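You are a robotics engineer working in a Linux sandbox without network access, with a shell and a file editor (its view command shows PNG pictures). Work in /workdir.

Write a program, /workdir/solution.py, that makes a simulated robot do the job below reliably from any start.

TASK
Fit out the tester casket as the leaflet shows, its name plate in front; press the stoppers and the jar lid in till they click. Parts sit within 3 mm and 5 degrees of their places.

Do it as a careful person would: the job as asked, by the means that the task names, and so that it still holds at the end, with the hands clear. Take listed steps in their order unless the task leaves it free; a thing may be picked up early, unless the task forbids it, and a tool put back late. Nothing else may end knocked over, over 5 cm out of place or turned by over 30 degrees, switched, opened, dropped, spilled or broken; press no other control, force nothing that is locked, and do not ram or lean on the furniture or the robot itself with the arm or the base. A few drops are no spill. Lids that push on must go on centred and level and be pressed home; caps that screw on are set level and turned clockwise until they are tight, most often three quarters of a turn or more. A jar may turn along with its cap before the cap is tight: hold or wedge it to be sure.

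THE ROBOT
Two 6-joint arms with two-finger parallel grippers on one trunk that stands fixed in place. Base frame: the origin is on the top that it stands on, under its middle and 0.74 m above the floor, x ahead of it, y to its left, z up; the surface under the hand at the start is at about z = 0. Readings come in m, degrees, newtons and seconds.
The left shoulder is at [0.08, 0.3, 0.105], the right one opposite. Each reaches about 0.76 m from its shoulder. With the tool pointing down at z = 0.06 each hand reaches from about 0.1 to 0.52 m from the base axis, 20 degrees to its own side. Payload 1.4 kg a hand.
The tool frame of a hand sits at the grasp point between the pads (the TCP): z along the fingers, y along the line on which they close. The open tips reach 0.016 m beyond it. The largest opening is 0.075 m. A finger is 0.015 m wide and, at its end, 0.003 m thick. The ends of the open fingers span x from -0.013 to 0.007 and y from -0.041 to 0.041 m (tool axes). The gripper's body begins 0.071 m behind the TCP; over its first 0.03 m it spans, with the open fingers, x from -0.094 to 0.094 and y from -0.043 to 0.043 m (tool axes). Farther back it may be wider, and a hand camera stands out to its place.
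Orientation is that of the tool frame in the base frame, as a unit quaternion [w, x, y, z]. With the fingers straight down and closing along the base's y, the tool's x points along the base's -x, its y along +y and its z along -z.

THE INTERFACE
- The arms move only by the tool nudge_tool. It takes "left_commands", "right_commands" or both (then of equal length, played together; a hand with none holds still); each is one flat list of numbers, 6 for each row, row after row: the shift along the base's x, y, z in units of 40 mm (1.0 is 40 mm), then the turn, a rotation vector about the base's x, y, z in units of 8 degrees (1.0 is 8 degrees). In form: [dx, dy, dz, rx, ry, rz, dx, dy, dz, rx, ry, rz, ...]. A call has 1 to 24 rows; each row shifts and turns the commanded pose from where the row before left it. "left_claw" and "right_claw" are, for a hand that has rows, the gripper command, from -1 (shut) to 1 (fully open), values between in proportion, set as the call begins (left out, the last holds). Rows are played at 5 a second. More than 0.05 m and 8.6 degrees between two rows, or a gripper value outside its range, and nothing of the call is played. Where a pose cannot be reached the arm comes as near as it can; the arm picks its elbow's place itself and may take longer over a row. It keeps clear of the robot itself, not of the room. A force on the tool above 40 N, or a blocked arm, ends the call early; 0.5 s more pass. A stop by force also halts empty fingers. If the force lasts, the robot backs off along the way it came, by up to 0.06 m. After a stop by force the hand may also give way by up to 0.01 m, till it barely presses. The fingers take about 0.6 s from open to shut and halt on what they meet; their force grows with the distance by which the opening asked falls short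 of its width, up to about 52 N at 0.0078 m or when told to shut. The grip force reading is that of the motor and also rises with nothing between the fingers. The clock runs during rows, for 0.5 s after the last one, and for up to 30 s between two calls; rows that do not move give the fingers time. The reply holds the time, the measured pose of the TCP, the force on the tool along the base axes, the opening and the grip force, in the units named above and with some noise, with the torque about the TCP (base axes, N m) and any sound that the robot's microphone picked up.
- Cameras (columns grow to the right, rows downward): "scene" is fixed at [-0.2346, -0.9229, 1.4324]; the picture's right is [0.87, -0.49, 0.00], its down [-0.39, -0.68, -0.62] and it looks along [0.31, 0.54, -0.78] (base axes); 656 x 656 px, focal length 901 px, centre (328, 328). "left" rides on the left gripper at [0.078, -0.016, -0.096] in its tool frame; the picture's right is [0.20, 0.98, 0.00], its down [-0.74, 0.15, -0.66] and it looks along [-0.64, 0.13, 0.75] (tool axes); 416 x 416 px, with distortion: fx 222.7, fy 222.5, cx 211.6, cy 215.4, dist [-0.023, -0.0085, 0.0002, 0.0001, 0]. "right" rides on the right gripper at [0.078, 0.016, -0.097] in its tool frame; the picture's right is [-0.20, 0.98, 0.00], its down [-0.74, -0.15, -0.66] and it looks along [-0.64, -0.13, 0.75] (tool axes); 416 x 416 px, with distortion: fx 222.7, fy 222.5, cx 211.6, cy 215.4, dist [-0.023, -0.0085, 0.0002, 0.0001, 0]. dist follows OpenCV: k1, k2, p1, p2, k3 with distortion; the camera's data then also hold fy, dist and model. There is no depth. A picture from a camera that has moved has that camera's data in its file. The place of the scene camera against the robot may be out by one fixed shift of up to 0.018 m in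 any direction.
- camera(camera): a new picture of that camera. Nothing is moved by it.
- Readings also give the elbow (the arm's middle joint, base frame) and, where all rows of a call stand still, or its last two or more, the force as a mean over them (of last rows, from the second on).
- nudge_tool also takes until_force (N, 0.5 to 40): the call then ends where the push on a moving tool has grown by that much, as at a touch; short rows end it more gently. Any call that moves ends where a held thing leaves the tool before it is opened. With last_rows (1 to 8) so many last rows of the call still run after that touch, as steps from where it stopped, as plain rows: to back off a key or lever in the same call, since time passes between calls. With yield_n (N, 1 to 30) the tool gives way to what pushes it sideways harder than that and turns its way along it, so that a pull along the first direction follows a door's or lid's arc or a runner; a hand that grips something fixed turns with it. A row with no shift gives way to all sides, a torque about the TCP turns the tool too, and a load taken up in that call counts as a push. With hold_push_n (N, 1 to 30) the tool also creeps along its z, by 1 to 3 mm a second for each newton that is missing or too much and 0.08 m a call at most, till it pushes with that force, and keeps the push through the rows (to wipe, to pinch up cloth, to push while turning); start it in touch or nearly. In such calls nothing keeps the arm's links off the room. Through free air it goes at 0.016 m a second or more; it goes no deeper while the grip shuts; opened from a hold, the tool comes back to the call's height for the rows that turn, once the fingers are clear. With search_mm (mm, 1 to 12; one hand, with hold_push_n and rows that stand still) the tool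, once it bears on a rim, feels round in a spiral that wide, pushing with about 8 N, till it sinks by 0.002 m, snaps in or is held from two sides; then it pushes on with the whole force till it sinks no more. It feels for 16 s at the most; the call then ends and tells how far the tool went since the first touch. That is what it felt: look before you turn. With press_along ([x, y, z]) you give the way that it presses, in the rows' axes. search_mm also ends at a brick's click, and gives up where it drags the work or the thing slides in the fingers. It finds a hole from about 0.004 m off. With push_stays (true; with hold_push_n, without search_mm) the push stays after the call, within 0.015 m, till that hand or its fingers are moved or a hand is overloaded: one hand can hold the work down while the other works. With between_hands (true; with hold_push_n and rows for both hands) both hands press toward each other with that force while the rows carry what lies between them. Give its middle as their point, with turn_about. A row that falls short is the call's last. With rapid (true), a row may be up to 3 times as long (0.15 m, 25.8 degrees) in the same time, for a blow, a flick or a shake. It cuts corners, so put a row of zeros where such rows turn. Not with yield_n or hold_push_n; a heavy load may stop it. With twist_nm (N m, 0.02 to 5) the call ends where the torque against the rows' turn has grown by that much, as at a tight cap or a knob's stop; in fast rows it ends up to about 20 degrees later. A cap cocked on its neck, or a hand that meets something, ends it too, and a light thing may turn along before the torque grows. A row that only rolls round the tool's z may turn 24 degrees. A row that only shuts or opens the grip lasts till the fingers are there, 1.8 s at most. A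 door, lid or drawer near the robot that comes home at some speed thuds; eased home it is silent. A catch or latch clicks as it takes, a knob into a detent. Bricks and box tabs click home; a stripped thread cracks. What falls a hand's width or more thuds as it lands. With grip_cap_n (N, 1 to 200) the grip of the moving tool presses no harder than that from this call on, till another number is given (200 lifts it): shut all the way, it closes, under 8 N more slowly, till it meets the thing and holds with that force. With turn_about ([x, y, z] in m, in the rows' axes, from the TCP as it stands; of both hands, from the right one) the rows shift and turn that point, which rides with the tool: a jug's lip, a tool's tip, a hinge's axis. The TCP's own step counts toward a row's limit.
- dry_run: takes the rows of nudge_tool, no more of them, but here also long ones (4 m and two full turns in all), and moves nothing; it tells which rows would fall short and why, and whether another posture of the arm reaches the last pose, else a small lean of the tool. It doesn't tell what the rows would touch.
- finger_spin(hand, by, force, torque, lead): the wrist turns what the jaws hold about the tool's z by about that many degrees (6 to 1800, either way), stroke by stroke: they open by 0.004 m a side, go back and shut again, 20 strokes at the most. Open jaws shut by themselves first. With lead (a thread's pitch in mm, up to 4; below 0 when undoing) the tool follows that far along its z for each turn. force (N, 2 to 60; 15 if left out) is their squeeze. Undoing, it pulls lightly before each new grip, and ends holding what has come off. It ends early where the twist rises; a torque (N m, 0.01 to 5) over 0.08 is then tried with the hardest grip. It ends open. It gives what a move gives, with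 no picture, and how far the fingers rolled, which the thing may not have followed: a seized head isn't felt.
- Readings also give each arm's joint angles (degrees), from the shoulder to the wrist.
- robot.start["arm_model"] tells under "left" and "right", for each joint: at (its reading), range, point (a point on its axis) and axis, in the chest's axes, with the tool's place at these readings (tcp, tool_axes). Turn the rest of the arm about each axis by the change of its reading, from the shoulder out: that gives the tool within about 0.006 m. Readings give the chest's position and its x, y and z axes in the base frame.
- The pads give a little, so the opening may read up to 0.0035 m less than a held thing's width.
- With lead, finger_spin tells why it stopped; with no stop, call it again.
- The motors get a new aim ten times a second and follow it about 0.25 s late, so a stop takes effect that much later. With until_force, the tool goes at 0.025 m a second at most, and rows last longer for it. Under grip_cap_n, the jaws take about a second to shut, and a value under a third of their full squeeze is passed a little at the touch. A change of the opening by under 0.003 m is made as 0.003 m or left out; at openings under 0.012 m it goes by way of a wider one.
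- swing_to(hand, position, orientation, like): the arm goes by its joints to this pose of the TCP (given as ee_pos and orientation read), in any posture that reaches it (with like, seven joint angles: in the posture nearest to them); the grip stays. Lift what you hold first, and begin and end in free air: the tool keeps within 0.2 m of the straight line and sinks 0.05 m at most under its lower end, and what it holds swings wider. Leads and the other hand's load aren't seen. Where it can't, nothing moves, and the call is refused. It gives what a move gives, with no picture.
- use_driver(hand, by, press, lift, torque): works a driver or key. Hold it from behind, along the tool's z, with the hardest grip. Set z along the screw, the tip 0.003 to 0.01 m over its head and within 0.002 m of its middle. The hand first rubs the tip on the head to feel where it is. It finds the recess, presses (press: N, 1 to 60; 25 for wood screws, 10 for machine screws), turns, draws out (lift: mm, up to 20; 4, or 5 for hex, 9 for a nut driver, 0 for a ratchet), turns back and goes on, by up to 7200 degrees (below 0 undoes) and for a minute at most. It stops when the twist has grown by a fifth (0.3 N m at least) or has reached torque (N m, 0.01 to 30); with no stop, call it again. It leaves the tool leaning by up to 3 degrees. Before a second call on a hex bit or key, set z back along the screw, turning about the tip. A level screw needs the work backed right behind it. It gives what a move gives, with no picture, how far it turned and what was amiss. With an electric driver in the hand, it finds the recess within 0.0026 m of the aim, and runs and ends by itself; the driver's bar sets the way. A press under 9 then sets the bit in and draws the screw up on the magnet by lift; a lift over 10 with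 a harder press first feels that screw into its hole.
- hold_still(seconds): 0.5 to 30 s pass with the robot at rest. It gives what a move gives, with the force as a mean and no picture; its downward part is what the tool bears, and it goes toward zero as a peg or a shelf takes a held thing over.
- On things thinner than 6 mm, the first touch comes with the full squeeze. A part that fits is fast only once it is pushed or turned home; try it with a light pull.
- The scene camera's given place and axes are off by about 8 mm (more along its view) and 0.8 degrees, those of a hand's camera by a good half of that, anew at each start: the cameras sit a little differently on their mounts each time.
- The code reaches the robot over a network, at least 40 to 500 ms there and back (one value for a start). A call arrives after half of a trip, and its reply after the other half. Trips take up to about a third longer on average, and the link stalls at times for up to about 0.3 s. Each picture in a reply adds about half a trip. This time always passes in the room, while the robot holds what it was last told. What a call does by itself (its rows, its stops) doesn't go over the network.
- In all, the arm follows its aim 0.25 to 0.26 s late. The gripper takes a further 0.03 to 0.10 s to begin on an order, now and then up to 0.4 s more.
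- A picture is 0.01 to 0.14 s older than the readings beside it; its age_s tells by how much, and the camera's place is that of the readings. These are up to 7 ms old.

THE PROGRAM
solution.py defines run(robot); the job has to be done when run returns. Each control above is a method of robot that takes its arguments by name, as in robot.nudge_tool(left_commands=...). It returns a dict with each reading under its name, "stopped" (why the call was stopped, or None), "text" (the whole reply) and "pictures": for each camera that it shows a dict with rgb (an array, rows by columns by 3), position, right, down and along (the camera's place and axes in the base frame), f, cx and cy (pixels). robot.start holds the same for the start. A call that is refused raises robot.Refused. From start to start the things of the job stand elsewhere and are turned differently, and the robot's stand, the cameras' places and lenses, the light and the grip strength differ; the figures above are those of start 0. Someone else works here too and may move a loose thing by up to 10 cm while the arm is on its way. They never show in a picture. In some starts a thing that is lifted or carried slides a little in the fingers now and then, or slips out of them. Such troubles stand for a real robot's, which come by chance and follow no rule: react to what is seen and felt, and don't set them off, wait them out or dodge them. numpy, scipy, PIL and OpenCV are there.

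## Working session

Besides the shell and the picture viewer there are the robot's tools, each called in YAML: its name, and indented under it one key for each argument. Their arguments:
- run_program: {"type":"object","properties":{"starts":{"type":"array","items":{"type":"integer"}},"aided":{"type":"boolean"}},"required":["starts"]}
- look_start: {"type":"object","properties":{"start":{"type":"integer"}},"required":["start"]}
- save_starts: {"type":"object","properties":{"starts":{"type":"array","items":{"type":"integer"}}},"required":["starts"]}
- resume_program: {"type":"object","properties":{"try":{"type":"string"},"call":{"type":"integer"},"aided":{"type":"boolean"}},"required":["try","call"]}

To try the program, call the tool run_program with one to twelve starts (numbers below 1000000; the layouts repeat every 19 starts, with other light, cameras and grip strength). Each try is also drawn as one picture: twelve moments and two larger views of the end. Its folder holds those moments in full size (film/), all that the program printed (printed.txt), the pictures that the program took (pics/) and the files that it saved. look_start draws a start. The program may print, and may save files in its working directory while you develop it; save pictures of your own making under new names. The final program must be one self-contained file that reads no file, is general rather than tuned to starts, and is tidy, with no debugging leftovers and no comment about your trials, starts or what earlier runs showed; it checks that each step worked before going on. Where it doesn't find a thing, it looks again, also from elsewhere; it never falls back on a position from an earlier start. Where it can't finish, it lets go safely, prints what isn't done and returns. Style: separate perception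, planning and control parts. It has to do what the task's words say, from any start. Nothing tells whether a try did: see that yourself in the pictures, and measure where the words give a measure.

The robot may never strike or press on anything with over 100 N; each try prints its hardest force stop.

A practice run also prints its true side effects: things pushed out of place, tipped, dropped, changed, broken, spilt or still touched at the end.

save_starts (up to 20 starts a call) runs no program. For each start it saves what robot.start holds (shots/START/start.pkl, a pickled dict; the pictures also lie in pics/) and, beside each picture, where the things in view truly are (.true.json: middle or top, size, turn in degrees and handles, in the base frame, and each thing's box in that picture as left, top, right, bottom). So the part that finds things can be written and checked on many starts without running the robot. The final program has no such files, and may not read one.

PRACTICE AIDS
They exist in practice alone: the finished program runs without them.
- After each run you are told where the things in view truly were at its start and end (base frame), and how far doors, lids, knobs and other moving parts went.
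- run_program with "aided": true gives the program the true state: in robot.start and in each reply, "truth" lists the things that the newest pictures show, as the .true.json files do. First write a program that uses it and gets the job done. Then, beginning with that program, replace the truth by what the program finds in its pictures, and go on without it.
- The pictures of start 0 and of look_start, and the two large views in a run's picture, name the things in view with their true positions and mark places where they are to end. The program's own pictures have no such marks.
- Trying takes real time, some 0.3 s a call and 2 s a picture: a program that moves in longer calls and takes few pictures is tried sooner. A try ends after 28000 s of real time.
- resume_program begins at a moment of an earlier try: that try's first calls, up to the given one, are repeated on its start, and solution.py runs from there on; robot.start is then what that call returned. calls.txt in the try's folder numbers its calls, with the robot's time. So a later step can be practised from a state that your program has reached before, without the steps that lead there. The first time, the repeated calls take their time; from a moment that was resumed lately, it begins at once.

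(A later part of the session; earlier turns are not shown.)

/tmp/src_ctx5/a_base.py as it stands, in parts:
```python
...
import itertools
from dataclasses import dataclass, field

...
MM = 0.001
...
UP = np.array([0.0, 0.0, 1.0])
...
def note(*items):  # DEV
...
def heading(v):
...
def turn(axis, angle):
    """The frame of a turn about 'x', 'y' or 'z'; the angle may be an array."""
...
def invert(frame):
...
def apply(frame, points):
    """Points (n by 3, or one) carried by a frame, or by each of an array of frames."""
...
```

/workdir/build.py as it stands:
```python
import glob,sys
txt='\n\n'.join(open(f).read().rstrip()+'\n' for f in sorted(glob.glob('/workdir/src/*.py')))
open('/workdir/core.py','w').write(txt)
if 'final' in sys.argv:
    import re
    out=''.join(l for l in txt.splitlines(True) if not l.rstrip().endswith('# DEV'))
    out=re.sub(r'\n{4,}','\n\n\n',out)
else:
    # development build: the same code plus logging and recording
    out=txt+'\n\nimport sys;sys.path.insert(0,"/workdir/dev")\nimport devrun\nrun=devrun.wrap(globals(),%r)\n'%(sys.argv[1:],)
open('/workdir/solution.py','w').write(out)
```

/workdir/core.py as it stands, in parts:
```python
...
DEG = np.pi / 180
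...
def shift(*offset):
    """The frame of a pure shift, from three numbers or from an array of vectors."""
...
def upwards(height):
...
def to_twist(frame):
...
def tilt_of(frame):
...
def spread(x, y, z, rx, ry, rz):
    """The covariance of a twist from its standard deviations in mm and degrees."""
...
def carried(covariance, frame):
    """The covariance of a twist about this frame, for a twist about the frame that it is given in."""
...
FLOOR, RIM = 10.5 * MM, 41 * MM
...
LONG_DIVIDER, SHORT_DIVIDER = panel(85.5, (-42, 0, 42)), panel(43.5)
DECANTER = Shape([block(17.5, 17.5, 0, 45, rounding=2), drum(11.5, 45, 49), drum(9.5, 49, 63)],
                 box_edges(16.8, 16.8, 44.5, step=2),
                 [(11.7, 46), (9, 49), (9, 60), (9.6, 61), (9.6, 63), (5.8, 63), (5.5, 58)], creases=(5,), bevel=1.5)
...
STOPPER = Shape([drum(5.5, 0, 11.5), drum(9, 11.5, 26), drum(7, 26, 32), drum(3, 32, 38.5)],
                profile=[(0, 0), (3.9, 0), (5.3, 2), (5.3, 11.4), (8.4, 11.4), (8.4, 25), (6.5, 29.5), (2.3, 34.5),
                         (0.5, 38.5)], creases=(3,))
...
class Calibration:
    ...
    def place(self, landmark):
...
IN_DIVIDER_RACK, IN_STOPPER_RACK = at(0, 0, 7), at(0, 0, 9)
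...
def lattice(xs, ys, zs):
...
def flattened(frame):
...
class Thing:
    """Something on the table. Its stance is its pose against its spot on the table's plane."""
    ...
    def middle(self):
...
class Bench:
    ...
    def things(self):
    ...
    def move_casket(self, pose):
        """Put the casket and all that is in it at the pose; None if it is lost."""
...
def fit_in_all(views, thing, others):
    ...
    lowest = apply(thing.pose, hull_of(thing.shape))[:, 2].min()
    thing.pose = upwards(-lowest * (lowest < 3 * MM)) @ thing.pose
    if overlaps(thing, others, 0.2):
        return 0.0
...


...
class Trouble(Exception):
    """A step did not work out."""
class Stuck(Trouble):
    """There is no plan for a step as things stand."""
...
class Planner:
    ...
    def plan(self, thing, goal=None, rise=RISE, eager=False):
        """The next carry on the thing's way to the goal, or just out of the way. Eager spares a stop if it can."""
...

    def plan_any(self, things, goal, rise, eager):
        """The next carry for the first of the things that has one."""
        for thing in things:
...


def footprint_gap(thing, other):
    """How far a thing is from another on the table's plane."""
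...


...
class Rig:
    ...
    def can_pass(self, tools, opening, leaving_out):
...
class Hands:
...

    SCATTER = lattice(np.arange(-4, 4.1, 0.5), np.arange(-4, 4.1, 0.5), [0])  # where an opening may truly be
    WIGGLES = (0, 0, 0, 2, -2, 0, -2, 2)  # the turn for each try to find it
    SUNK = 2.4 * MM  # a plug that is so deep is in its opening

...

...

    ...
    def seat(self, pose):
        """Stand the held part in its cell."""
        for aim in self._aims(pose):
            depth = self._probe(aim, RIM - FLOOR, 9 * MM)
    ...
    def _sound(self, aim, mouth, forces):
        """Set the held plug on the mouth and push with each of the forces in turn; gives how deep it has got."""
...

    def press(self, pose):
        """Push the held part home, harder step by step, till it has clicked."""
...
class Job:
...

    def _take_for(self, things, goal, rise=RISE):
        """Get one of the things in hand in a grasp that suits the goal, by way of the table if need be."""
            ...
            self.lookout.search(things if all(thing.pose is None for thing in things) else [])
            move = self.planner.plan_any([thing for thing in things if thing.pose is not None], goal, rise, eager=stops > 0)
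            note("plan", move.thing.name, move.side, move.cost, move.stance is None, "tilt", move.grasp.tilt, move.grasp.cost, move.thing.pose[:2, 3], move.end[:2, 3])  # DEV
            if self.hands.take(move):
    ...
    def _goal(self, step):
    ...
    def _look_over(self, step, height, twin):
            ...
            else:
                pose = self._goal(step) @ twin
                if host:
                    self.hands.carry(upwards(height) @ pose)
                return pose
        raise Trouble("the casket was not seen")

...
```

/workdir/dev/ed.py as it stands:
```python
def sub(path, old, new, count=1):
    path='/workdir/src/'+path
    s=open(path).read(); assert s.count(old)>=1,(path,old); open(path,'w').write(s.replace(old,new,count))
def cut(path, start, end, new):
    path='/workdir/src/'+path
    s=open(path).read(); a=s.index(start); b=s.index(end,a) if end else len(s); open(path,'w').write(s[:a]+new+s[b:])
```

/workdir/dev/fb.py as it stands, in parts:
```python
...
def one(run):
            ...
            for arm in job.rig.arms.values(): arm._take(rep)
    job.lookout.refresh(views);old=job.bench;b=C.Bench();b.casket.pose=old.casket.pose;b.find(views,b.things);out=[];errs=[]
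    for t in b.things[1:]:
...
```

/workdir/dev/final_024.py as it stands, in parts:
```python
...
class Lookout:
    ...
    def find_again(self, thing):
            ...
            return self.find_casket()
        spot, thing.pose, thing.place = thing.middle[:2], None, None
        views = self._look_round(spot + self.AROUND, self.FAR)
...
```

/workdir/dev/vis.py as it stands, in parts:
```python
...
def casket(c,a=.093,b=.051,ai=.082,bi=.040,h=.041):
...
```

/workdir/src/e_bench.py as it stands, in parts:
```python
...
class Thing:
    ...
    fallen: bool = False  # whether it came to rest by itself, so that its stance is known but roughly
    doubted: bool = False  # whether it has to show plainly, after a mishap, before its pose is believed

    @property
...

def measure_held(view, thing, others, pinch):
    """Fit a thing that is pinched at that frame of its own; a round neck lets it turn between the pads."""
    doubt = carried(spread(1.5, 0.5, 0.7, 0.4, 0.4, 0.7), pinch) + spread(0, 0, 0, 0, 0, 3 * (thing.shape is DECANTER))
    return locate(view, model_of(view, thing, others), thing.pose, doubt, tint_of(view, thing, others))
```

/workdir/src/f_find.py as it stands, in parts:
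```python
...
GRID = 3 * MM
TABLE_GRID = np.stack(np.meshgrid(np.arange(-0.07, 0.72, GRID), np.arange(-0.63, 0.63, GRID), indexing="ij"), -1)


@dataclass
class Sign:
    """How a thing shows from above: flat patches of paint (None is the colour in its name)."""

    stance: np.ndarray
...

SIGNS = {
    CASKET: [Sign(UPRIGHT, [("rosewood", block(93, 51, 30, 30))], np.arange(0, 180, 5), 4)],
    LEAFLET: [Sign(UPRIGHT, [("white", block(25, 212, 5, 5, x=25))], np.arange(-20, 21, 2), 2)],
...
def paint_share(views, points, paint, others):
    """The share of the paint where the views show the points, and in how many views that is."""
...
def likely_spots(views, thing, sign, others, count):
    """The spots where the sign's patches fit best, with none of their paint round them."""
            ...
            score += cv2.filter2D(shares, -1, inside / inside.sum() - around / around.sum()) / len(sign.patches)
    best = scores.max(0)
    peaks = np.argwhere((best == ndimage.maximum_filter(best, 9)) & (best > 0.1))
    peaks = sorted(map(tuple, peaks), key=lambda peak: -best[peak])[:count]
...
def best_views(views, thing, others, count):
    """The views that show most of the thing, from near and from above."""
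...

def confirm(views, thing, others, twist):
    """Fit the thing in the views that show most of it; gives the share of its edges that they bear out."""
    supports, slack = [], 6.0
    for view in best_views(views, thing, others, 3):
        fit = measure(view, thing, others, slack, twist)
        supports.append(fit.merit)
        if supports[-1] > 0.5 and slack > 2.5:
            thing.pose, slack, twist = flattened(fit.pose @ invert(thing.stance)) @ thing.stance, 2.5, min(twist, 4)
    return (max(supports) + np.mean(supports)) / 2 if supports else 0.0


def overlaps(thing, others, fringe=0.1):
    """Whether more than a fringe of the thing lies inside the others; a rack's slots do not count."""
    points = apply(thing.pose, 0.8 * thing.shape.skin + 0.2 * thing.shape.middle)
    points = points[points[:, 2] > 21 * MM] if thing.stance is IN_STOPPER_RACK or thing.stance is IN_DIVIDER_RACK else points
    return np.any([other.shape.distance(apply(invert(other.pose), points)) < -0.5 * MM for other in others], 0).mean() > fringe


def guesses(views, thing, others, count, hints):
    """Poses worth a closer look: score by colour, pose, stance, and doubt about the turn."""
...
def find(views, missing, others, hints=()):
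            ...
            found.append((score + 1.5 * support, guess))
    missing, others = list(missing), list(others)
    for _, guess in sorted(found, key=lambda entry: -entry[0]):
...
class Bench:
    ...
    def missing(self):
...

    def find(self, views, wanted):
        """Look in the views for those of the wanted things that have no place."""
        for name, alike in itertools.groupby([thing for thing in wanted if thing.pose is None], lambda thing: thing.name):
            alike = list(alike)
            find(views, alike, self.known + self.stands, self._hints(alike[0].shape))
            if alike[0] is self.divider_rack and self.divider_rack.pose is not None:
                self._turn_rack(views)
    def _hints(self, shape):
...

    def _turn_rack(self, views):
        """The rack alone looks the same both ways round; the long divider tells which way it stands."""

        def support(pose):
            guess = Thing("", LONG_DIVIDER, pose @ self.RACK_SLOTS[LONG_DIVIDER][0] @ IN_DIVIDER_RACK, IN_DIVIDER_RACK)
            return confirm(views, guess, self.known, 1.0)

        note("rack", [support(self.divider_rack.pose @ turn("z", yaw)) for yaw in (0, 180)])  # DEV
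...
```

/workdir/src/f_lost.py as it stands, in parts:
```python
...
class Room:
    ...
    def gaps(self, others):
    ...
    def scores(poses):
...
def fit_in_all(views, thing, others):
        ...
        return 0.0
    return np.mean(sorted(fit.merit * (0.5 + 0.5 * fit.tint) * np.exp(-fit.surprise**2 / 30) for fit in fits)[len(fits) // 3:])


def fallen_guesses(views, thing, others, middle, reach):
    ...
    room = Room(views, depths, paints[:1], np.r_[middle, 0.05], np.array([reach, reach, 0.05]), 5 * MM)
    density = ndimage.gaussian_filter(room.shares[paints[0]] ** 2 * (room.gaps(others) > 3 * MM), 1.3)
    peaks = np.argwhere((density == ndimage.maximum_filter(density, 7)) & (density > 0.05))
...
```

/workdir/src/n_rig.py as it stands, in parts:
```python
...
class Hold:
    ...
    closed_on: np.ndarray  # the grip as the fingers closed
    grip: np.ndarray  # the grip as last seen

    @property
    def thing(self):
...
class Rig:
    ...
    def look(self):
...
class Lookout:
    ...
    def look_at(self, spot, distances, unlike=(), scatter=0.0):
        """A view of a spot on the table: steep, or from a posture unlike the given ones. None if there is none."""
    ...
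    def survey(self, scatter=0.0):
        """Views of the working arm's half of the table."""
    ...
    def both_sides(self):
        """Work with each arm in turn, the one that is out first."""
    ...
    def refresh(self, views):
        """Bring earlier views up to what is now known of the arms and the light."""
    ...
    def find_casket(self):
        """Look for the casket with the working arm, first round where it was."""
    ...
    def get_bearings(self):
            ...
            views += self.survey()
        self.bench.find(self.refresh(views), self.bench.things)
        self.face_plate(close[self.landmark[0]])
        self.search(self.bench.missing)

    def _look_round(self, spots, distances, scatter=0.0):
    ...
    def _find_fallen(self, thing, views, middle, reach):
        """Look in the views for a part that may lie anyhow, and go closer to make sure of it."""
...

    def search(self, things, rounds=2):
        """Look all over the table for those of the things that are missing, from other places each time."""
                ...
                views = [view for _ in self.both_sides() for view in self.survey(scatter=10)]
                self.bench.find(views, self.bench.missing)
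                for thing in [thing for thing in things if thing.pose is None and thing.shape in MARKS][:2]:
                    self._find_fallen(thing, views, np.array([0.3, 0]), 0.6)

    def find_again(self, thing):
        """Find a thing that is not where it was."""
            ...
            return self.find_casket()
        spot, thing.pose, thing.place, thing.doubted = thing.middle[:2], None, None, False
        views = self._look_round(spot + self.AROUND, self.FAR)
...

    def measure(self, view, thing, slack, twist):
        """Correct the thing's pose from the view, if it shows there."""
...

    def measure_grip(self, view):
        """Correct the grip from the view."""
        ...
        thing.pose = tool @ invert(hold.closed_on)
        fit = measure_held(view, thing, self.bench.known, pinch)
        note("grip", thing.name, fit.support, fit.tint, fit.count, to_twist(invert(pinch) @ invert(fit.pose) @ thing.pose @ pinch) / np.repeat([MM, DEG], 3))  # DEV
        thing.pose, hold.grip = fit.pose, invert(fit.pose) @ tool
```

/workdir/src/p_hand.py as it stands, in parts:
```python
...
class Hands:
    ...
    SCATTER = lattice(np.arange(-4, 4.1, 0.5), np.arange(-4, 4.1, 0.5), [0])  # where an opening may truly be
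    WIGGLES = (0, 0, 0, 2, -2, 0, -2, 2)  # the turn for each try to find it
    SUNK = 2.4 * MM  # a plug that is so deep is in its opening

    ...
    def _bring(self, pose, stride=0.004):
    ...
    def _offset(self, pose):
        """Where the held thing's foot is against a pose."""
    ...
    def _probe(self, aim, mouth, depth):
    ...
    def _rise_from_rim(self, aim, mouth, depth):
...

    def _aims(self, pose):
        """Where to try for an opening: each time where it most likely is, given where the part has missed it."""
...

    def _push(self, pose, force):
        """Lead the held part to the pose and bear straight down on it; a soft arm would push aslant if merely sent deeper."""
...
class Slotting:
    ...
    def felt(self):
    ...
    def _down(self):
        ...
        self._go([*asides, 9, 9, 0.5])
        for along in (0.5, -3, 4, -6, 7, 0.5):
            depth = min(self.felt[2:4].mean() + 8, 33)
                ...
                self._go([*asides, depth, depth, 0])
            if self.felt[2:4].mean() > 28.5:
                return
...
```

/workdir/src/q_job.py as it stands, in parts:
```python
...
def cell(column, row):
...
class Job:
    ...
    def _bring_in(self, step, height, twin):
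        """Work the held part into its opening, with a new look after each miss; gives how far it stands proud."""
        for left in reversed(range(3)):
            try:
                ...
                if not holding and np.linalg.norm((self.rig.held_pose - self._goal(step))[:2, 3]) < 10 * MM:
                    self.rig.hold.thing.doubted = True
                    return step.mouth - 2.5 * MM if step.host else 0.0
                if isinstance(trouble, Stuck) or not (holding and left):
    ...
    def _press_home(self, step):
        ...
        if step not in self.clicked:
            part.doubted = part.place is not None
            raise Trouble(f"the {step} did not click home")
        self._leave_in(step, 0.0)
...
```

```bash
cd /workdir && python3 - <<'EOF'
import sys;sys.path.insert(0,'dev')
from ed import sub,cut
sub('a_base.py','from dataclasses import dataclass, field','from dataclasses import dataclass, field, replace')
sub('f_find.py','''TABLE_GRID = np.stack(np.meshgrid(np.arange(-0.07, 0.72, GRID), np.arange(-0.63, 0.63, GRID), indexing="ij"), -1)
''','''TABLE_GRID = np.stack(np.meshgrid(np.arange(-0.07, 0.72, GRID), np.arange(-0.63, 0.63, GRID), indexing="ij"), -1)


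def over_table(points):
    """Whether things with these middles would be on the table, clear of its edges and of the wall."""
    return (np.abs(points[..., 0] - 0.32) < 0.375) & (np.abs(points[..., 1]) < 0.605)
''')
sub('f_find.py','''    best = scores.max(0)
''','''    best = scores.max(0) * over_table(TABLE_GRID)
''')
cut('f_find.py','def confirm(','def overlaps(','''def confirm(views, thing, others, twist):
    """Fit the thing in each of the views that show most of it, and keep the fit that they all bear out best; gives how well."""
    views, start, best = best_views(views, thing, others, 3), replace(thing), 0.0
    for view in views:
        fit = measure(view, start, others, 6, twist)
        if fit.merit > 0.45:
            guess = replace(thing, pose=flattened(fit.pose @ invert(thing.stance)) @ thing.stance)
            merits = [fit.merit] + [measure(other, guess, others, 2, min(twist, 4)).merit for other in views if other is not view]
            if (max(merits) + np.mean(merits)) / 2 > best:
                thing.pose, best = guess.pose, (max(merits) + np.mean(merits)) / 2
        if best > 0.8:
            break
    return best


''')
cut('f_find.py','def guesses(','    missing, others = list','''def guesses(views, thing, others, count, hints, toppled):
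    """Poses worth a closer look: score by colour, pose, stance, and doubt about the turn."""
    for sign in SIGNS.get(thing.shape, ())[:1 + toppled]:
        for score, spot in likely_spots(views, thing, sign, others, count):
            yield score, spot @ sign.stance, sign.stance, sign.twist
    for spot, stance, paint in hints:
        share, _ = paint_share(views, apply(spot @ stance, thing.shape.middle[None] + 7 * MM * UP), paint, others)
        yield max(share, 0.3), spot @ stance, stance, 2.0


def find(views, missing, others, hints, toppled):
    """Look for things that are all alike, and give the best places found to as many of them as there are."""
    found = []
    for score, pose, stance, twist in guesses(views, missing[0], others, 2 * len(missing) + 2, hints, toppled):
        guess = Thing(missing[0].name, missing[0].shape, pose, stance)
        support = confirm(views, guess, others, twist) if score > 0.25 else 0.0
        note("find", guess.name, guess.spot[:2, 3], heading(guess.spot[:3, 0]), score, support) if score > 0.29 else 0  # DEV
        if support > 0.55 and score + 1.5 * support > 1.42 and over_table(guess.middle):
            found.append((score + 1.5 * support, guess))
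''')
sub('f_find.py','''SIGNS = {
''','''# The sign of each thing as it usually rests, and then as it lies if it has toppled.
SIGNS = {
''')
sub('f_find.py','''    def find(self, views, wanted):
        """Look in the views for those of the wanted things that have no place."""
        for name, alike in itertools.groupby([thing for thing in wanted if thing.pose is None], lambda thing: thing.name):
            alike = list(alike)
            find(views, alike, self.known + self.stands, self._hints(alike[0].shape))
''','''    def find(self, views, toppled=False):
        """Look in the views for the things that are missing."""
        for _, alike in itertools.groupby(self.missing, lambda thing: thing.name):
            alike = list(alike)
            find(views, alike, self.known + self.stands, self._hints(alike[0].shape), toppled)
''')
cut('f_find.py','    def _turn_rack(',None,'''    def _turn_rack(self, views):
        """The rack alone looks the same both ways round; the long divider tells which way it stands, and just where."""
        slot = self.RACK_SLOTS[LONG_DIVIDER][0] @ IN_DIVIDER_RACK
        dividers = [Thing("", LONG_DIVIDER, self.divider_rack.pose @ turn("z", yaw) @ slot, IN_DIVIDER_RACK) for yaw in (0, 180)]
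        divider = max(dividers, key=lambda divider: confirm(views, divider, self.known, 1.5))
        self.divider_rack.pose = divider.pose @ invert(slot)
''')
sub('n_rig.py','self.bench.find(self.refresh(views), self.bench.things)','self.bench.find(self.refresh(views))')
sub('n_rig.py','''        self.search(self.bench.missing)
''','''        self.search(self.bench.missing, fallen=False)
''')
cut('n_rig.py','    def search(','    def find_again(','''    def search(self, things, fallen=True):
        """Look all over the table for those of the things that are missing, from other places each time."""
        for _ in range(2):
            if any(thing.pose is None for thing in things):
                views = [view for _ in self.both_sides() for view in self.survey(scatter=10)]
                self.bench.find(views)
                for thing in [thing for thing in things if thing.pose is None and fallen][:2]:
                    self._find_fallen(thing, views, np.array([0.3, 0]), 0.6)

''')
sub('n_rig.py','''        self.bench.find(views, self.bench.missing)
''','''        self.bench.find(views, toppled=True)
''')
sub('f_lost.py','''room.shares[paints[0]] ** 2 * (room.gaps(others) > 3 * MM), 1.3)''','''room.shares[paints[0]] ** 2 * (room.gaps(others) > 3 * MM) * over_table(room.cells), 1.3)''')
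EOF
sed -i 's/b.find(views,b.things)/b.find(views)/' dev/fb.py; python3 build.py; export OMP_NUM_THREADS=1 OPENBLAS_NUM_THREADS=1; time python3 dev/fb.py 025
```

```text
025_start101 1.5 28s 
025_start102 2.2 31s 
025_start103 1.6 24s 
025_start104 1.4 30s no jar
025_start105 2.0 25s stopper off 8
025_start106 1.1 26s 
025_start107 1.3 29s 
025_start108 1.5 31s 
025_start109 1.9 27s divider rack off 15
025_start110 1.7 26s 
real	2m25.143s
user	4m35.436s
sys	0m0.996s
```

```bash
cd /workdir && export OMP_NUM_THREADS=1 OPENBLAS_NUM_THREADS=1; python3 dev/fb.py 021 022 023 2>&1 | tail -14
```

```text
021_start6 1.4 25s 
021_start7 1.3 26s 
022_start10 1.4 31s 
022_start11 1.5 25s 
022_start12 1.3 29s 
022_start13 1.4 25s 
022_start9 1.4 32s 
023_start14 1.4 27s stopper off 6
023_start15 1.8 26s 
023_start16 1.9 26s 
023_start17 1.4 27s 
023_start18 2.3 30s divider rack off 7
```

```bash
cd /workdir && for r in runs/02[25]_start*; do sed -n '/STEP last look/,$p' $r/log.txt | grep " measure " | grep -v casket | awk '{printf "%s %.2f/%d\n",$3,$4*$5,$6}'; done | sort | awk '{a[$1]=a[$1]" "$2} END{for(k in a) print k, substr(a[k],1,330)}'
```

```text
funnel  0.46/122 0.62/91 0.63/106 0.63/96 0.66/93 0.67/106 0.67/109 0.68/104 0.68/96 0.70/100 0.70/98 0.71/79 0.71/93 0.81/96
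lid  0.58/102 0.63/84 0.72/101 0.72/103 0.76/82 0.78/101 0.78/102 0.79/102 0.81/101 0.81/101 0.82/96 0.83/101 0.84/80 0.94/41
stopper  0.35/32 0.39/51 0.41/47 0.41/51 0.42/51 0.44/39 0.44/51 0.44/51 0.44/54 0.45/51 0.46/51 0.46/51 0.46/51 0.47/51 0.47/51 0.48/49 0.49/46 0.49/51 0.50/50 0.50/51 0.50/51 0.51/48 0.51/51 0.51/51 0.52/51 0.52/60 0.53/51 0.53/51 0.53/51 0.53/61 0.54/51 0.54/55 0.54/62 0.54/62 0.55/51 0.55/51 0.55/51 0.55/51 0.55/60 0.55/62 0.57/51 0
```

```bash
cd /workdir && python3 - <<'EOF'
import sys;sys.path.insert(0,'dev')
from ed import sub,cut
sub('e_bench.py','''    doubted: bool = False  # whether it has to show plainly, after a mishap, before its pose is believed
''','')
sub('e_bench.py','''def measure_held(view, thing, others, pinch):
    """Fit a thing that is pinched at that frame of its own; a round neck lets it turn between the pads."""
    doubt = carried(spread(1.5, 0.5, 0.7, 0.4, 0.4, 0.7), pinch) + spread(0, 0, 0, 0, 0, 3 * (thing.shape is DECANTER))
''','''def measure_held(view, thing, others, pinch, swing):
    """Fit a thing that is pinched at that frame of its own and may have swung by some degrees; a round neck also swivels."""
    doubt = carried(spread(1.5, 0.5, 0.7, 0.4, swing, 0.7), pinch) + spread(0, 0, 0, 0, 0, 3 * (thing.shape is DECANTER))
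''')
sub('n_rig.py','''thing.place, thing.doubted = thing.middle[:2], None, None, False''','''thing.place = thing.middle[:2], None, None''')
sub('n_rig.py','''  # the grip as last seen
''','''  # the grip as last seen
    bumped: bool = False  # whether the thing has run into something, which may swing it between the pads
''')
sub('n_rig.py','''self.bench.known, pinch)
''','''self.bench.known, pinch, 6 if hold.bumped else 0.4)
''')
cut('n_rig.py','    def measure(self','    def measure_grip','''    def _fit(self, view, thing, slack, twist):
        fit = measure(view, thing, self.bench.known + self.bench.stands, slack, twist)
        note("measure", thing.name, fit.support, fit.tint, fit.count, (fit.pose - thing.pose)[:3, 3] / MM, to_twist(invert(thing.pose) @ fit.pose)[3:] / DEG)  # DEV
        if fit.merit > 0.5 and thing is self.bench.casket:
            self.bench.move_casket(fit.pose)
        elif fit.merit > 0.5:
            thing.pose, thing.place = fit.pose, None if thing.place is None else invert(self.bench.casket.pose) @ fit.pose
        return fit

    def measure(self, view, thing, slack, twist):
        """Correct the thing's pose from the view, if it shows there."""
        return self._fit(view, thing, slack, twist).merit > 0.5

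    def unseen(self, parts):
        """Those of the parts that are not in the casket as believed; it looks from other sides while there is doubt."""
        evidence, view, postures = dict.fromkeys(parts, 0.0), self.rig.look(), []
        while view:
            if self.measure(view, self.bench.casket, 2, 1):
                for part in parts:
                    fit = self._fit(view, part, 1.2, 2)
                    evidence[part] += min(1, fit.count / 40) * (fit.support * fit.tint - (0.3 if part.shape is STOPPER else 0.42))
            elif len(postures) == 1:
                self.find_casket()
            parts = [part for part in parts if evidence[part] < 0.18]
            if not parts or len(postures) == 3:
                break
            view = self.look_at(parts[0].middle[:2], self.NEAR, np.array(postures))
            postures.append(self.rig.arm.angles)
        return [part for part in parts if evidence[part] < 0]

''')
sub('q_job.py','''                    self.rig.hold.thing.doubted = True
''','')
sub('q_job.py','''            part.doubted = part.place is not None
''','')
# cells: gentle probes, few of them before a new look
sub('p_hand.py','''    WIGGLES = (0, 0, 0, 2, -2, 0, -2, 2)  # the turn for each try to find it
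''','')
cut('p_hand.py','    def _aims(','    def _push(','''    def _aims(self, pose, count):
        """Where to try for an opening: each time where it most likely is, given where the part has missed it."""

        def catch(place):
            return np.exp(-((self.SCATTER - place) ** 2).sum(-1) / (1.4 * MM) ** 2)

        belief = catch(0) ** 0.4
        for _ in range(count):
            place = self.SCATTER[(catch(self.SCATTER[:, None]) @ belief).argmax()]
            yield pose @ shift(place)
            belief = belief * (1 - 0.5 * catch(place)) * (1 - 0.8 * catch(self.met))
        raise Trouble(f"the {self.rig.hold.thing.name} did not go in")

    def seat(self, pose):
        """Stand the held part in its cell."""
        for aim in self._aims(pose, 3):
            depth = self._probe(aim, RIM - FLOOR, 6.5 * MM)
            self.met = self._offset(pose) * [1, 1, 0]
            note("entered", self._offset(pose) / MM, depth / MM)  # DEV
            if depth > 4 * MM and np.linalg.norm(self.met) < 3.5 * MM:
                break
            self._rise_from_rim(aim, RIM - FLOOR, depth)
        for beyond in (1.5, 4, 8):
            self._bring(upwards(-beyond * MM) @ aim)
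            note("seated", self._offset(pose) / MM)  # DEV
            if np.linalg.norm(self._offset(pose)[:2]) > 4.5 * MM:
                break
            if self._offset(pose)[2] < max(beyond - 1, 1.5) * MM:
                return
        raise Trouble(f"the {self.rig.hold.thing.name} did not reach the floor")

''')
EOF
sed -n '/def _probe/,/def press/p' src/p_hand.py | head -5
```

```text
    def _probe(self, aim, mouth, depth):
        """From just over a mouth that lies so far above the aim, lower the held part by up to the depth; gives how deep it got."""
        grip = self.rig.hold.grip
        self.rig.arm.settle(upwards(mouth + 3 * MM) @ aim @ grip, invert(grip)[:3, 3], 0.6 * MM)
        self._bring(upwards(mouth - depth) @ aim, 0.002)
```

```bash
cd /workdir && python3 - <<'EOF'
import sys;sys.path.insert(0,'dev')
from ed import sub,cut
sub('p_hand.py','''    SCATTER = lattice(np.arange(-4, 4.1, 0.5), np.arange(-4, 4.1, 0.5), [0])  # where an opening may truly be
''','')
cut('p_hand.py','    def _aims(','    def _push(','''    def seat(self, pose):
        """Stand the held part in its cell."""
        misses = []
        while True:
            aim = pose @ shift(likeliest_opening(misses))
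            depth, off = self._probe(aim, RIM - FLOOR, 6.5 * MM), self._offset(pose)[:2]
            note("entered", self._offset(pose) / MM, depth / MM)  # DEV
            if depth > 4 * MM and np.linalg.norm(off) < 3.5 * MM:
                break
            misses.append(off)
            self.rig.hold.bumped = True
            self._rise_from_rim(aim, RIM - FLOOR, min(depth, 1 * MM))
            if len(misses) == 3:
                raise Trouble(f"the {self.rig.hold.thing.name} did not go in")
        for beyond in (1.5, 4, 8):
            self._bring(upwards(-beyond * MM) @ aim)
            note("seated", self._offset(pose) / MM)  # DEV
            if np.linalg.norm(self._offset(pose)[:2]) > 4.5 * MM:
                break
            if self._offset(pose)[2] < max(beyond - 1, 1.5) * MM:
                return
        raise Trouble(f"the {self.rig.hold.thing.name} did not reach the floor")

''')
cut('p_hand.py','        for aim in self._aims(pose):','    def press(','''        misses = []
        while len(misses) < 7:
            aim = pose @ shift(likeliest_opening(misses))
            depth = self._sound(aim, mouth, [2, 5, 8, 2])
            note("entered", self._offset(pose) / MM, depth / MM)  # DEV
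            if depth > self.SUNK:
                return depth
            misses.append(self._offset(pose)[:2])
            self._bring(upwards(mouth + 4 * MM) @ aim)
        raise Trouble(f"the {rig.hold.thing.name} did not go in")

''')
sub('h_grasp.py','''def footprint_gap(''','''def likeliest_opening(misses):
    """Where to try for an opening, against its believed place, after tries that ended at those points beside it."""
    places = lattice(np.arange(-4, 4.1, 0.5), np.arange(-4, 4.1, 0.5), [0])

    def catch(point):
        return np.exp(-((places[:, :2] - point) ** 2).sum(-1) / (1.4 * MM) ** 2)

    belief, catches = catch(0) ** 0.4, catch(places[:, None, :2])
    for miss in misses:
        belief *= (1 - 0.6 * catches[(catches @ belief).argmax()]) * (1 - 0.8 * catch(miss))
    return places[(catches @ belief).argmax()]


def footprint_gap(''')
sub('q_job.py','''                pose = self._goal(step) @ twin
                if host:
''','''                pose = self._goal(step) @ twin
                if hold.bumped and not rig.can_pass([pose @ hold.grip], rig.arm.opening, hold.thing):
                    raise Stuck(f"the {hold.thing.name} sits askew in the hand")
                if host:
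''')
sub('q_job.py','''            move = self.planner.plan_any([thing for thing in things if thing.pose is not None], goal, rise, eager=stops > 0)
''','''            move = self._next_move([thing for thing in things if thing.pose is not None], goal, rise, eager=stops > 0)
''')
sub('q_job.py','''    def _take_for(''','''    def _next_move(self, things, goal, rise, eager):
        """A carry for the first of the things that has one. If none has, they may not be where they are believed to be."""
        for thing in things:
            with contextlib.suppress(Stuck):
                return self.planner.plan(thing, goal, rise, eager)
        for thing in things:
            self.lookout.find_again(thing)
        raise Stuck(f"no way to carry the {things[0].name}" if things else "a part was not found")

    def _take_for(''')
cut('h_grasp.py','''
    def plan_any(''','''

def likeliest_opening''','')
# fallen parts: stand an upright one on what is under it
sub('f_lost.py','''    thing.pose = upwards(-lowest * (lowest < 3 * MM)) @ thing.pose
''','''    level = next((level for level in (0, FLOOR, RIM) if abs(lowest - level) < 5 * MM), None)
    if level is not None and tilt_of(thing.pose) < 8:
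        thing.pose = upwards(level) @ flattened(thing.pose)
    elif lowest < 3 * MM:
        thing.pose = upwards(-lowest) @ thing.pose
''')
EOF
python3 build.py; python3 -c "
import core as C,numpy as np
for m in ([],[(0,.002)],[(0,.002),(-.001,.0025)],[(0,0)],[(0,0)]*2): print(C.likeliest_opening([np.array(x) for x in m])*1000)
ms=[]
for i in range(7): p=C.likeliest_opening(ms);ms.append(p[:2]);print(p[:2]*1000,end=' ')
"; grep -n "def lattice" -A2 src/e_bench.py; sed -n '/^def attitudes/,/^def fit_in_all/p' src/f_lost.py | tail -12
```

```text
[0. 0. 0.]
[ 0.  -0.5  0. ]
[ 1.  -0.5  0. ]
[-1.   0.5  0. ]
[ 1.5 -1.   0. ]
[0. 0.] [-1.   0.5] [ 1.5 -0.5] [-0.5 -2. ] [0.5 2. ] [-2.5 -0.5] [2. 1.] 34:def lattice(xs, ys, zs):
35-    return np.array(list(itertools.product(xs, ys, zs)), float) * MM
36-
        steps = scatter * random.normal(size=(len(poses) * 60, 6)) * np.repeat([3 * MM, 12 * DEG], 3)
        steps[::60] = 0
        trials = poses[:, None] @ from_twist(steps).reshape(len(poses), 60, 4, 4)
        poses = trials[np.arange(len(poses)), scores(trials @ shift(-shape.middle)).argmax(1)]
    poses, chosen = poses @ shift(-shape.middle), []
    for pose in poses[np.argsort(-scores(poses))]:
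        if len(chosen) < count and all(pose[:3, 2] @ other[:3, 2] < 0.95 for other in chosen):
            chosen.append(pose)
    return chosen


def fit_in_all(views, thing, others):
```

```bash
cd /workdir && python3 - <<'EOF'
import sys;sys.path.insert(0,'dev')
from ed import sub,cut
sub('f_lost.py','''    level = next((level for level in (0, FLOOR, RIM) if abs(lowest - level) < 5 * MM), None)
    if level is not None and tilt_of(thing.pose) < 8:
        thing.pose''','''    level = next((level for level in (0, FLOOR, RIM) if abs(thing.pose[2, 3] - level) < 5 * MM), None)
    standing = level is not None and tilt_of(thing.pose) < 8
    if standing:
        thing.pose''')
sub('f_lost.py','''    return np.mean(sorted(fit.merit * (0.5 + 0.5 * fit.tint) * np.exp(-fit.surprise**2 / 30) for fit in fits)[len(fits) // 3:])
''','''    merits = sorted(fit.merit * (0.5 + 0.5 * fit.tint) * np.exp(-fit.surprise**2 / 30) for fit in fits)
    return np.mean(merits[len(fits) // 3:]) + 0.05 * standing
''')
EOF
python3 build.py; for x in "109 259" "106 160" "108 186" "110 266"; do set -- $x; echo "== $1"; awk -v n=$2 '$1<=n+0 && $1>n-22' runs/025_start$1/log.txt | grep " slot \|grip\|TROUBLE" | sed 's/ slot//' | cut -c1-75; done
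```

```text
== 109
244 grip short divider 0.83 0.50 24 [-0.2 -0.3 -0.1 0.0 0.0 -0.1]
249 [0.0 0.0 5.5 -6.5 -1.4] [-0.0 -0.3 6.3 -5.6 -1.2]
250 [-0.0 -0.0 6.5 -5.5 3.0] [-0.0 -0.1 8.2 -4.3 1.4]
251 [-0.0 -0.0 8.5 6.0 3.0] [0.5 0.4 8.3 5.4 1.5]
252 [0.5 0.4 9.0 9.0 0.5] [0.8 0.5 9.2 9.6 0.9]
253 [0.5 0.4 17.4 17.4 0.5] [0.3 0.3 16.4 16.3 0.1]
254 [0.5 0.4 25.4 25.4 0.0] [0.4 0.3 17.0 16.7 0.0]
255 [0.5 0.4 24.9 24.9 -3.0] [0.2 0.5 16.8 17.2 -0.9]
256 [0.5 0.4 25.0 25.0 4.0] [1.4 1.3 17.3 16.0 1.3]
257 [0.5 0.4 24.6 24.6 -6.0] [-0.1 0.0 16.8 17.5 -1.9]
258 [0.5 0.4 25.1 25.1 7.0] [1.4 1.7 17.6 15.5 2.5]
259 [0.5 0.4 24.6 24.6 0.5] [0.6 0.5 17.3 16.5 -0.2]
259 TROUBLE the divider did not go down
== 106
143 grip long divider 0.84 0.90 75 [0.1 0.2 0.1 0.3 -0.1 0.1] |T [0.207 -0.
148 [0.0 0.0 5.5 -6.5 -1.4] [0.9 0.4 3.1 -8.8 -0.7]
149 [0.9 0.9 6.5 -5.5 3.0] [0.4 -0.1 2.8 -11.8 0.3]
150 [0.4 0.4 8.5 6.0 3.0] [0.1 0.3 3.0 -1.7 0.5]
151 [0.4 2.4 8.5 6.0 3.0] [-0.2 2.2 4.0 -0.8 0.3]
152 [0.4 0.4 8.5 6.0 3.0] [-0.1 -0.0 4.1 -0.6 0.4]
153 [0.4 -1.6 8.5 6.0 3.0] [-0.0 -2.3 4.3 -0.6 0.7]
154 [0.4 0.4 8.5 6.0 3.0] [-0.2 -0.7 4.7 -0.1 0.6]
155 [0.4 2.4 8.5 6.0 3.0] [-0.3 0.8 4.8 0.4 0.4]
156 [0.4 4.4 8.5 6.0 3.0] [0.3 2.5 5.0 -0.1 0.1]
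157 [0.4 2.4 8.5 6.0 3.0] [-0.5 1.0 5.1 0.3 0.3]
158 [0.4 0.4 8.5 6.0 3.0] [-0.9 -0.8 5.3 0.5 0.5]
159 [0.4 -1.6 8.5 6.0 3.0] [-0.7 -1.6 5.5 0.7 0.4]
160 [0.4 -3.6 8.5 6.0 3.0] [-1.2 -3.2 5.7 1.3 0.9]
160 TROUBLE the divider did not find its groove
== 108
167 grip long divider 0.97 0.77 75 [-0.0 0.1 -0.3 0.5 -0.1 0.2] |T [0.207 0
170 [0.0 0.0 5.5 -6.5 -1.4] [0.7 -0.0 0.9 -10.9 -0.7]
171 [2.0 0.0 5.5 -6.5 -1.4] [1.5 -0.1 1.0 -10.8 -0.7]
172 [0.0 0.0 5.5 -6.5 -1.4] [0.8 -0.4 1.2 -10.6 -0.7]
173 [-2.0 0.0 5.5 -6.5 -1.4] [0.1 1.0 1.2 -10.5 -0.3]
174 [-4.0 0.0 5.5 -6.5 -1.4] [-0.6 1.0 1.3 -10.6 0.1]
175 [-6.0 0.0 5.5 -6.5 -1.4] [-1.3 2.6 1.2 -10.6 0.3]
176 [-4.0 0.0 5.5 -6.5 -1.4] [-0.8 2.1 1.3 -10.6 0.3]
177 [-2.0 0.0 5.5 -6.5 -1.4] [-0.3 1.4 1.3 -10.4 0.1]
178 [0.0 0.0 5.5 -6.5 -1.4] [0.2 0.5 1.2 -10.3 -0.0]
179 [2.0 0.0 5.5 -6.5 -1.4] [0.8 -0.3 1.4 -10.0 -0.2]
180 [4.0 0.0 5.5 -6.5 -1.4] [1.6 -0.9 1.4 -10.1 -0.3]
181 [6.0 0.0 5.5 -6.5 -1.4] [1.7 -3.1 1.4 -9.5 -0.0]
182 [8.0 0.0 5.5 -6.5 -1.4] [2.2 -4.1 1.5 -9.7 -0.1]
183 [6.0 0.0 5.5 -6.5 -1.4] [1.8 -3.2 1.6 -9.4 0.1]
184 [4.0 0.0 5.5 -6.5 -1.4] [1.6 -2.1 1.7 -9.5 0.2]
185 [2.0 0.0 5.5 -6.5 -1.4] [1.2 -1.5 1.9 -9.7 0.4]
186 [0.0 0.0 5.5 -6.5 -1.4] [0.9 0.1 1.7 -9.7 0.8]
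186 TROUBLE the divider strayed from its groove
== 110
256 grip short divider 0.92 0.50 25 [0.4 -0.1 0.1 0.0 0.0 -0.0]
261 [0.0 0.0 5.5 -6.5 -1.4] [0.7 0.4 0.6 -11.5 -1.7]
262 [2.0 0.0 5.5 -6.5 -1.4] [1.2 -0.6 0.6 -11.8 -1.9]
263 [0.0 0.0 5.5 -6.5 -1.4] [1.1 1.4 0.3 -12.3 -1.4]
264 [-2.0 0.0 5.5 -6.5 -1.4] [0.9 2.5 0.3 -11.8 -1.6]
265 [-4.0 0.0 5.5 -6.5 -1.4] [0.5 4.3 0.4 -11.9 -1.7]
266 [-6.0 0.0 5.5 -6.5 -1.4] [-4.5 1.4 4.7 -7.6 -3.2]
266 TROUBLE the divider strayed from its groove
```

```bash
cd /workdir && python3 - <<'EOF'
import sys;sys.path.insert(0,'dev')
from ed import sub,cut
cut('p_hand.py','''        for along in (0.5, -3, 4''','''            if self.felt[2:4].mean() > 28.5''','''        for aside, along in ((0, 0.5), (0, -3), (0, 4), (-3, 0), (3, 0), (-3, -6), (3, 7), (-3, 4), (3, -3), (0, 0.5)):
            depth = min(self.felt[2:4].mean() + 8, 33)
            self._go([*asides + aside, depth, depth, along])
            while depth < 33 and self.felt[2:4].mean() > depth - 5:
                depth = min(depth + 8, 33)
                self._go([*asides, depth, depth, 0])
''')
sub('q_job.py','for left in reversed(range(3)):','for left in reversed(range(4)):')
EOF
python3 build.py
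```

```text
(no output)
```

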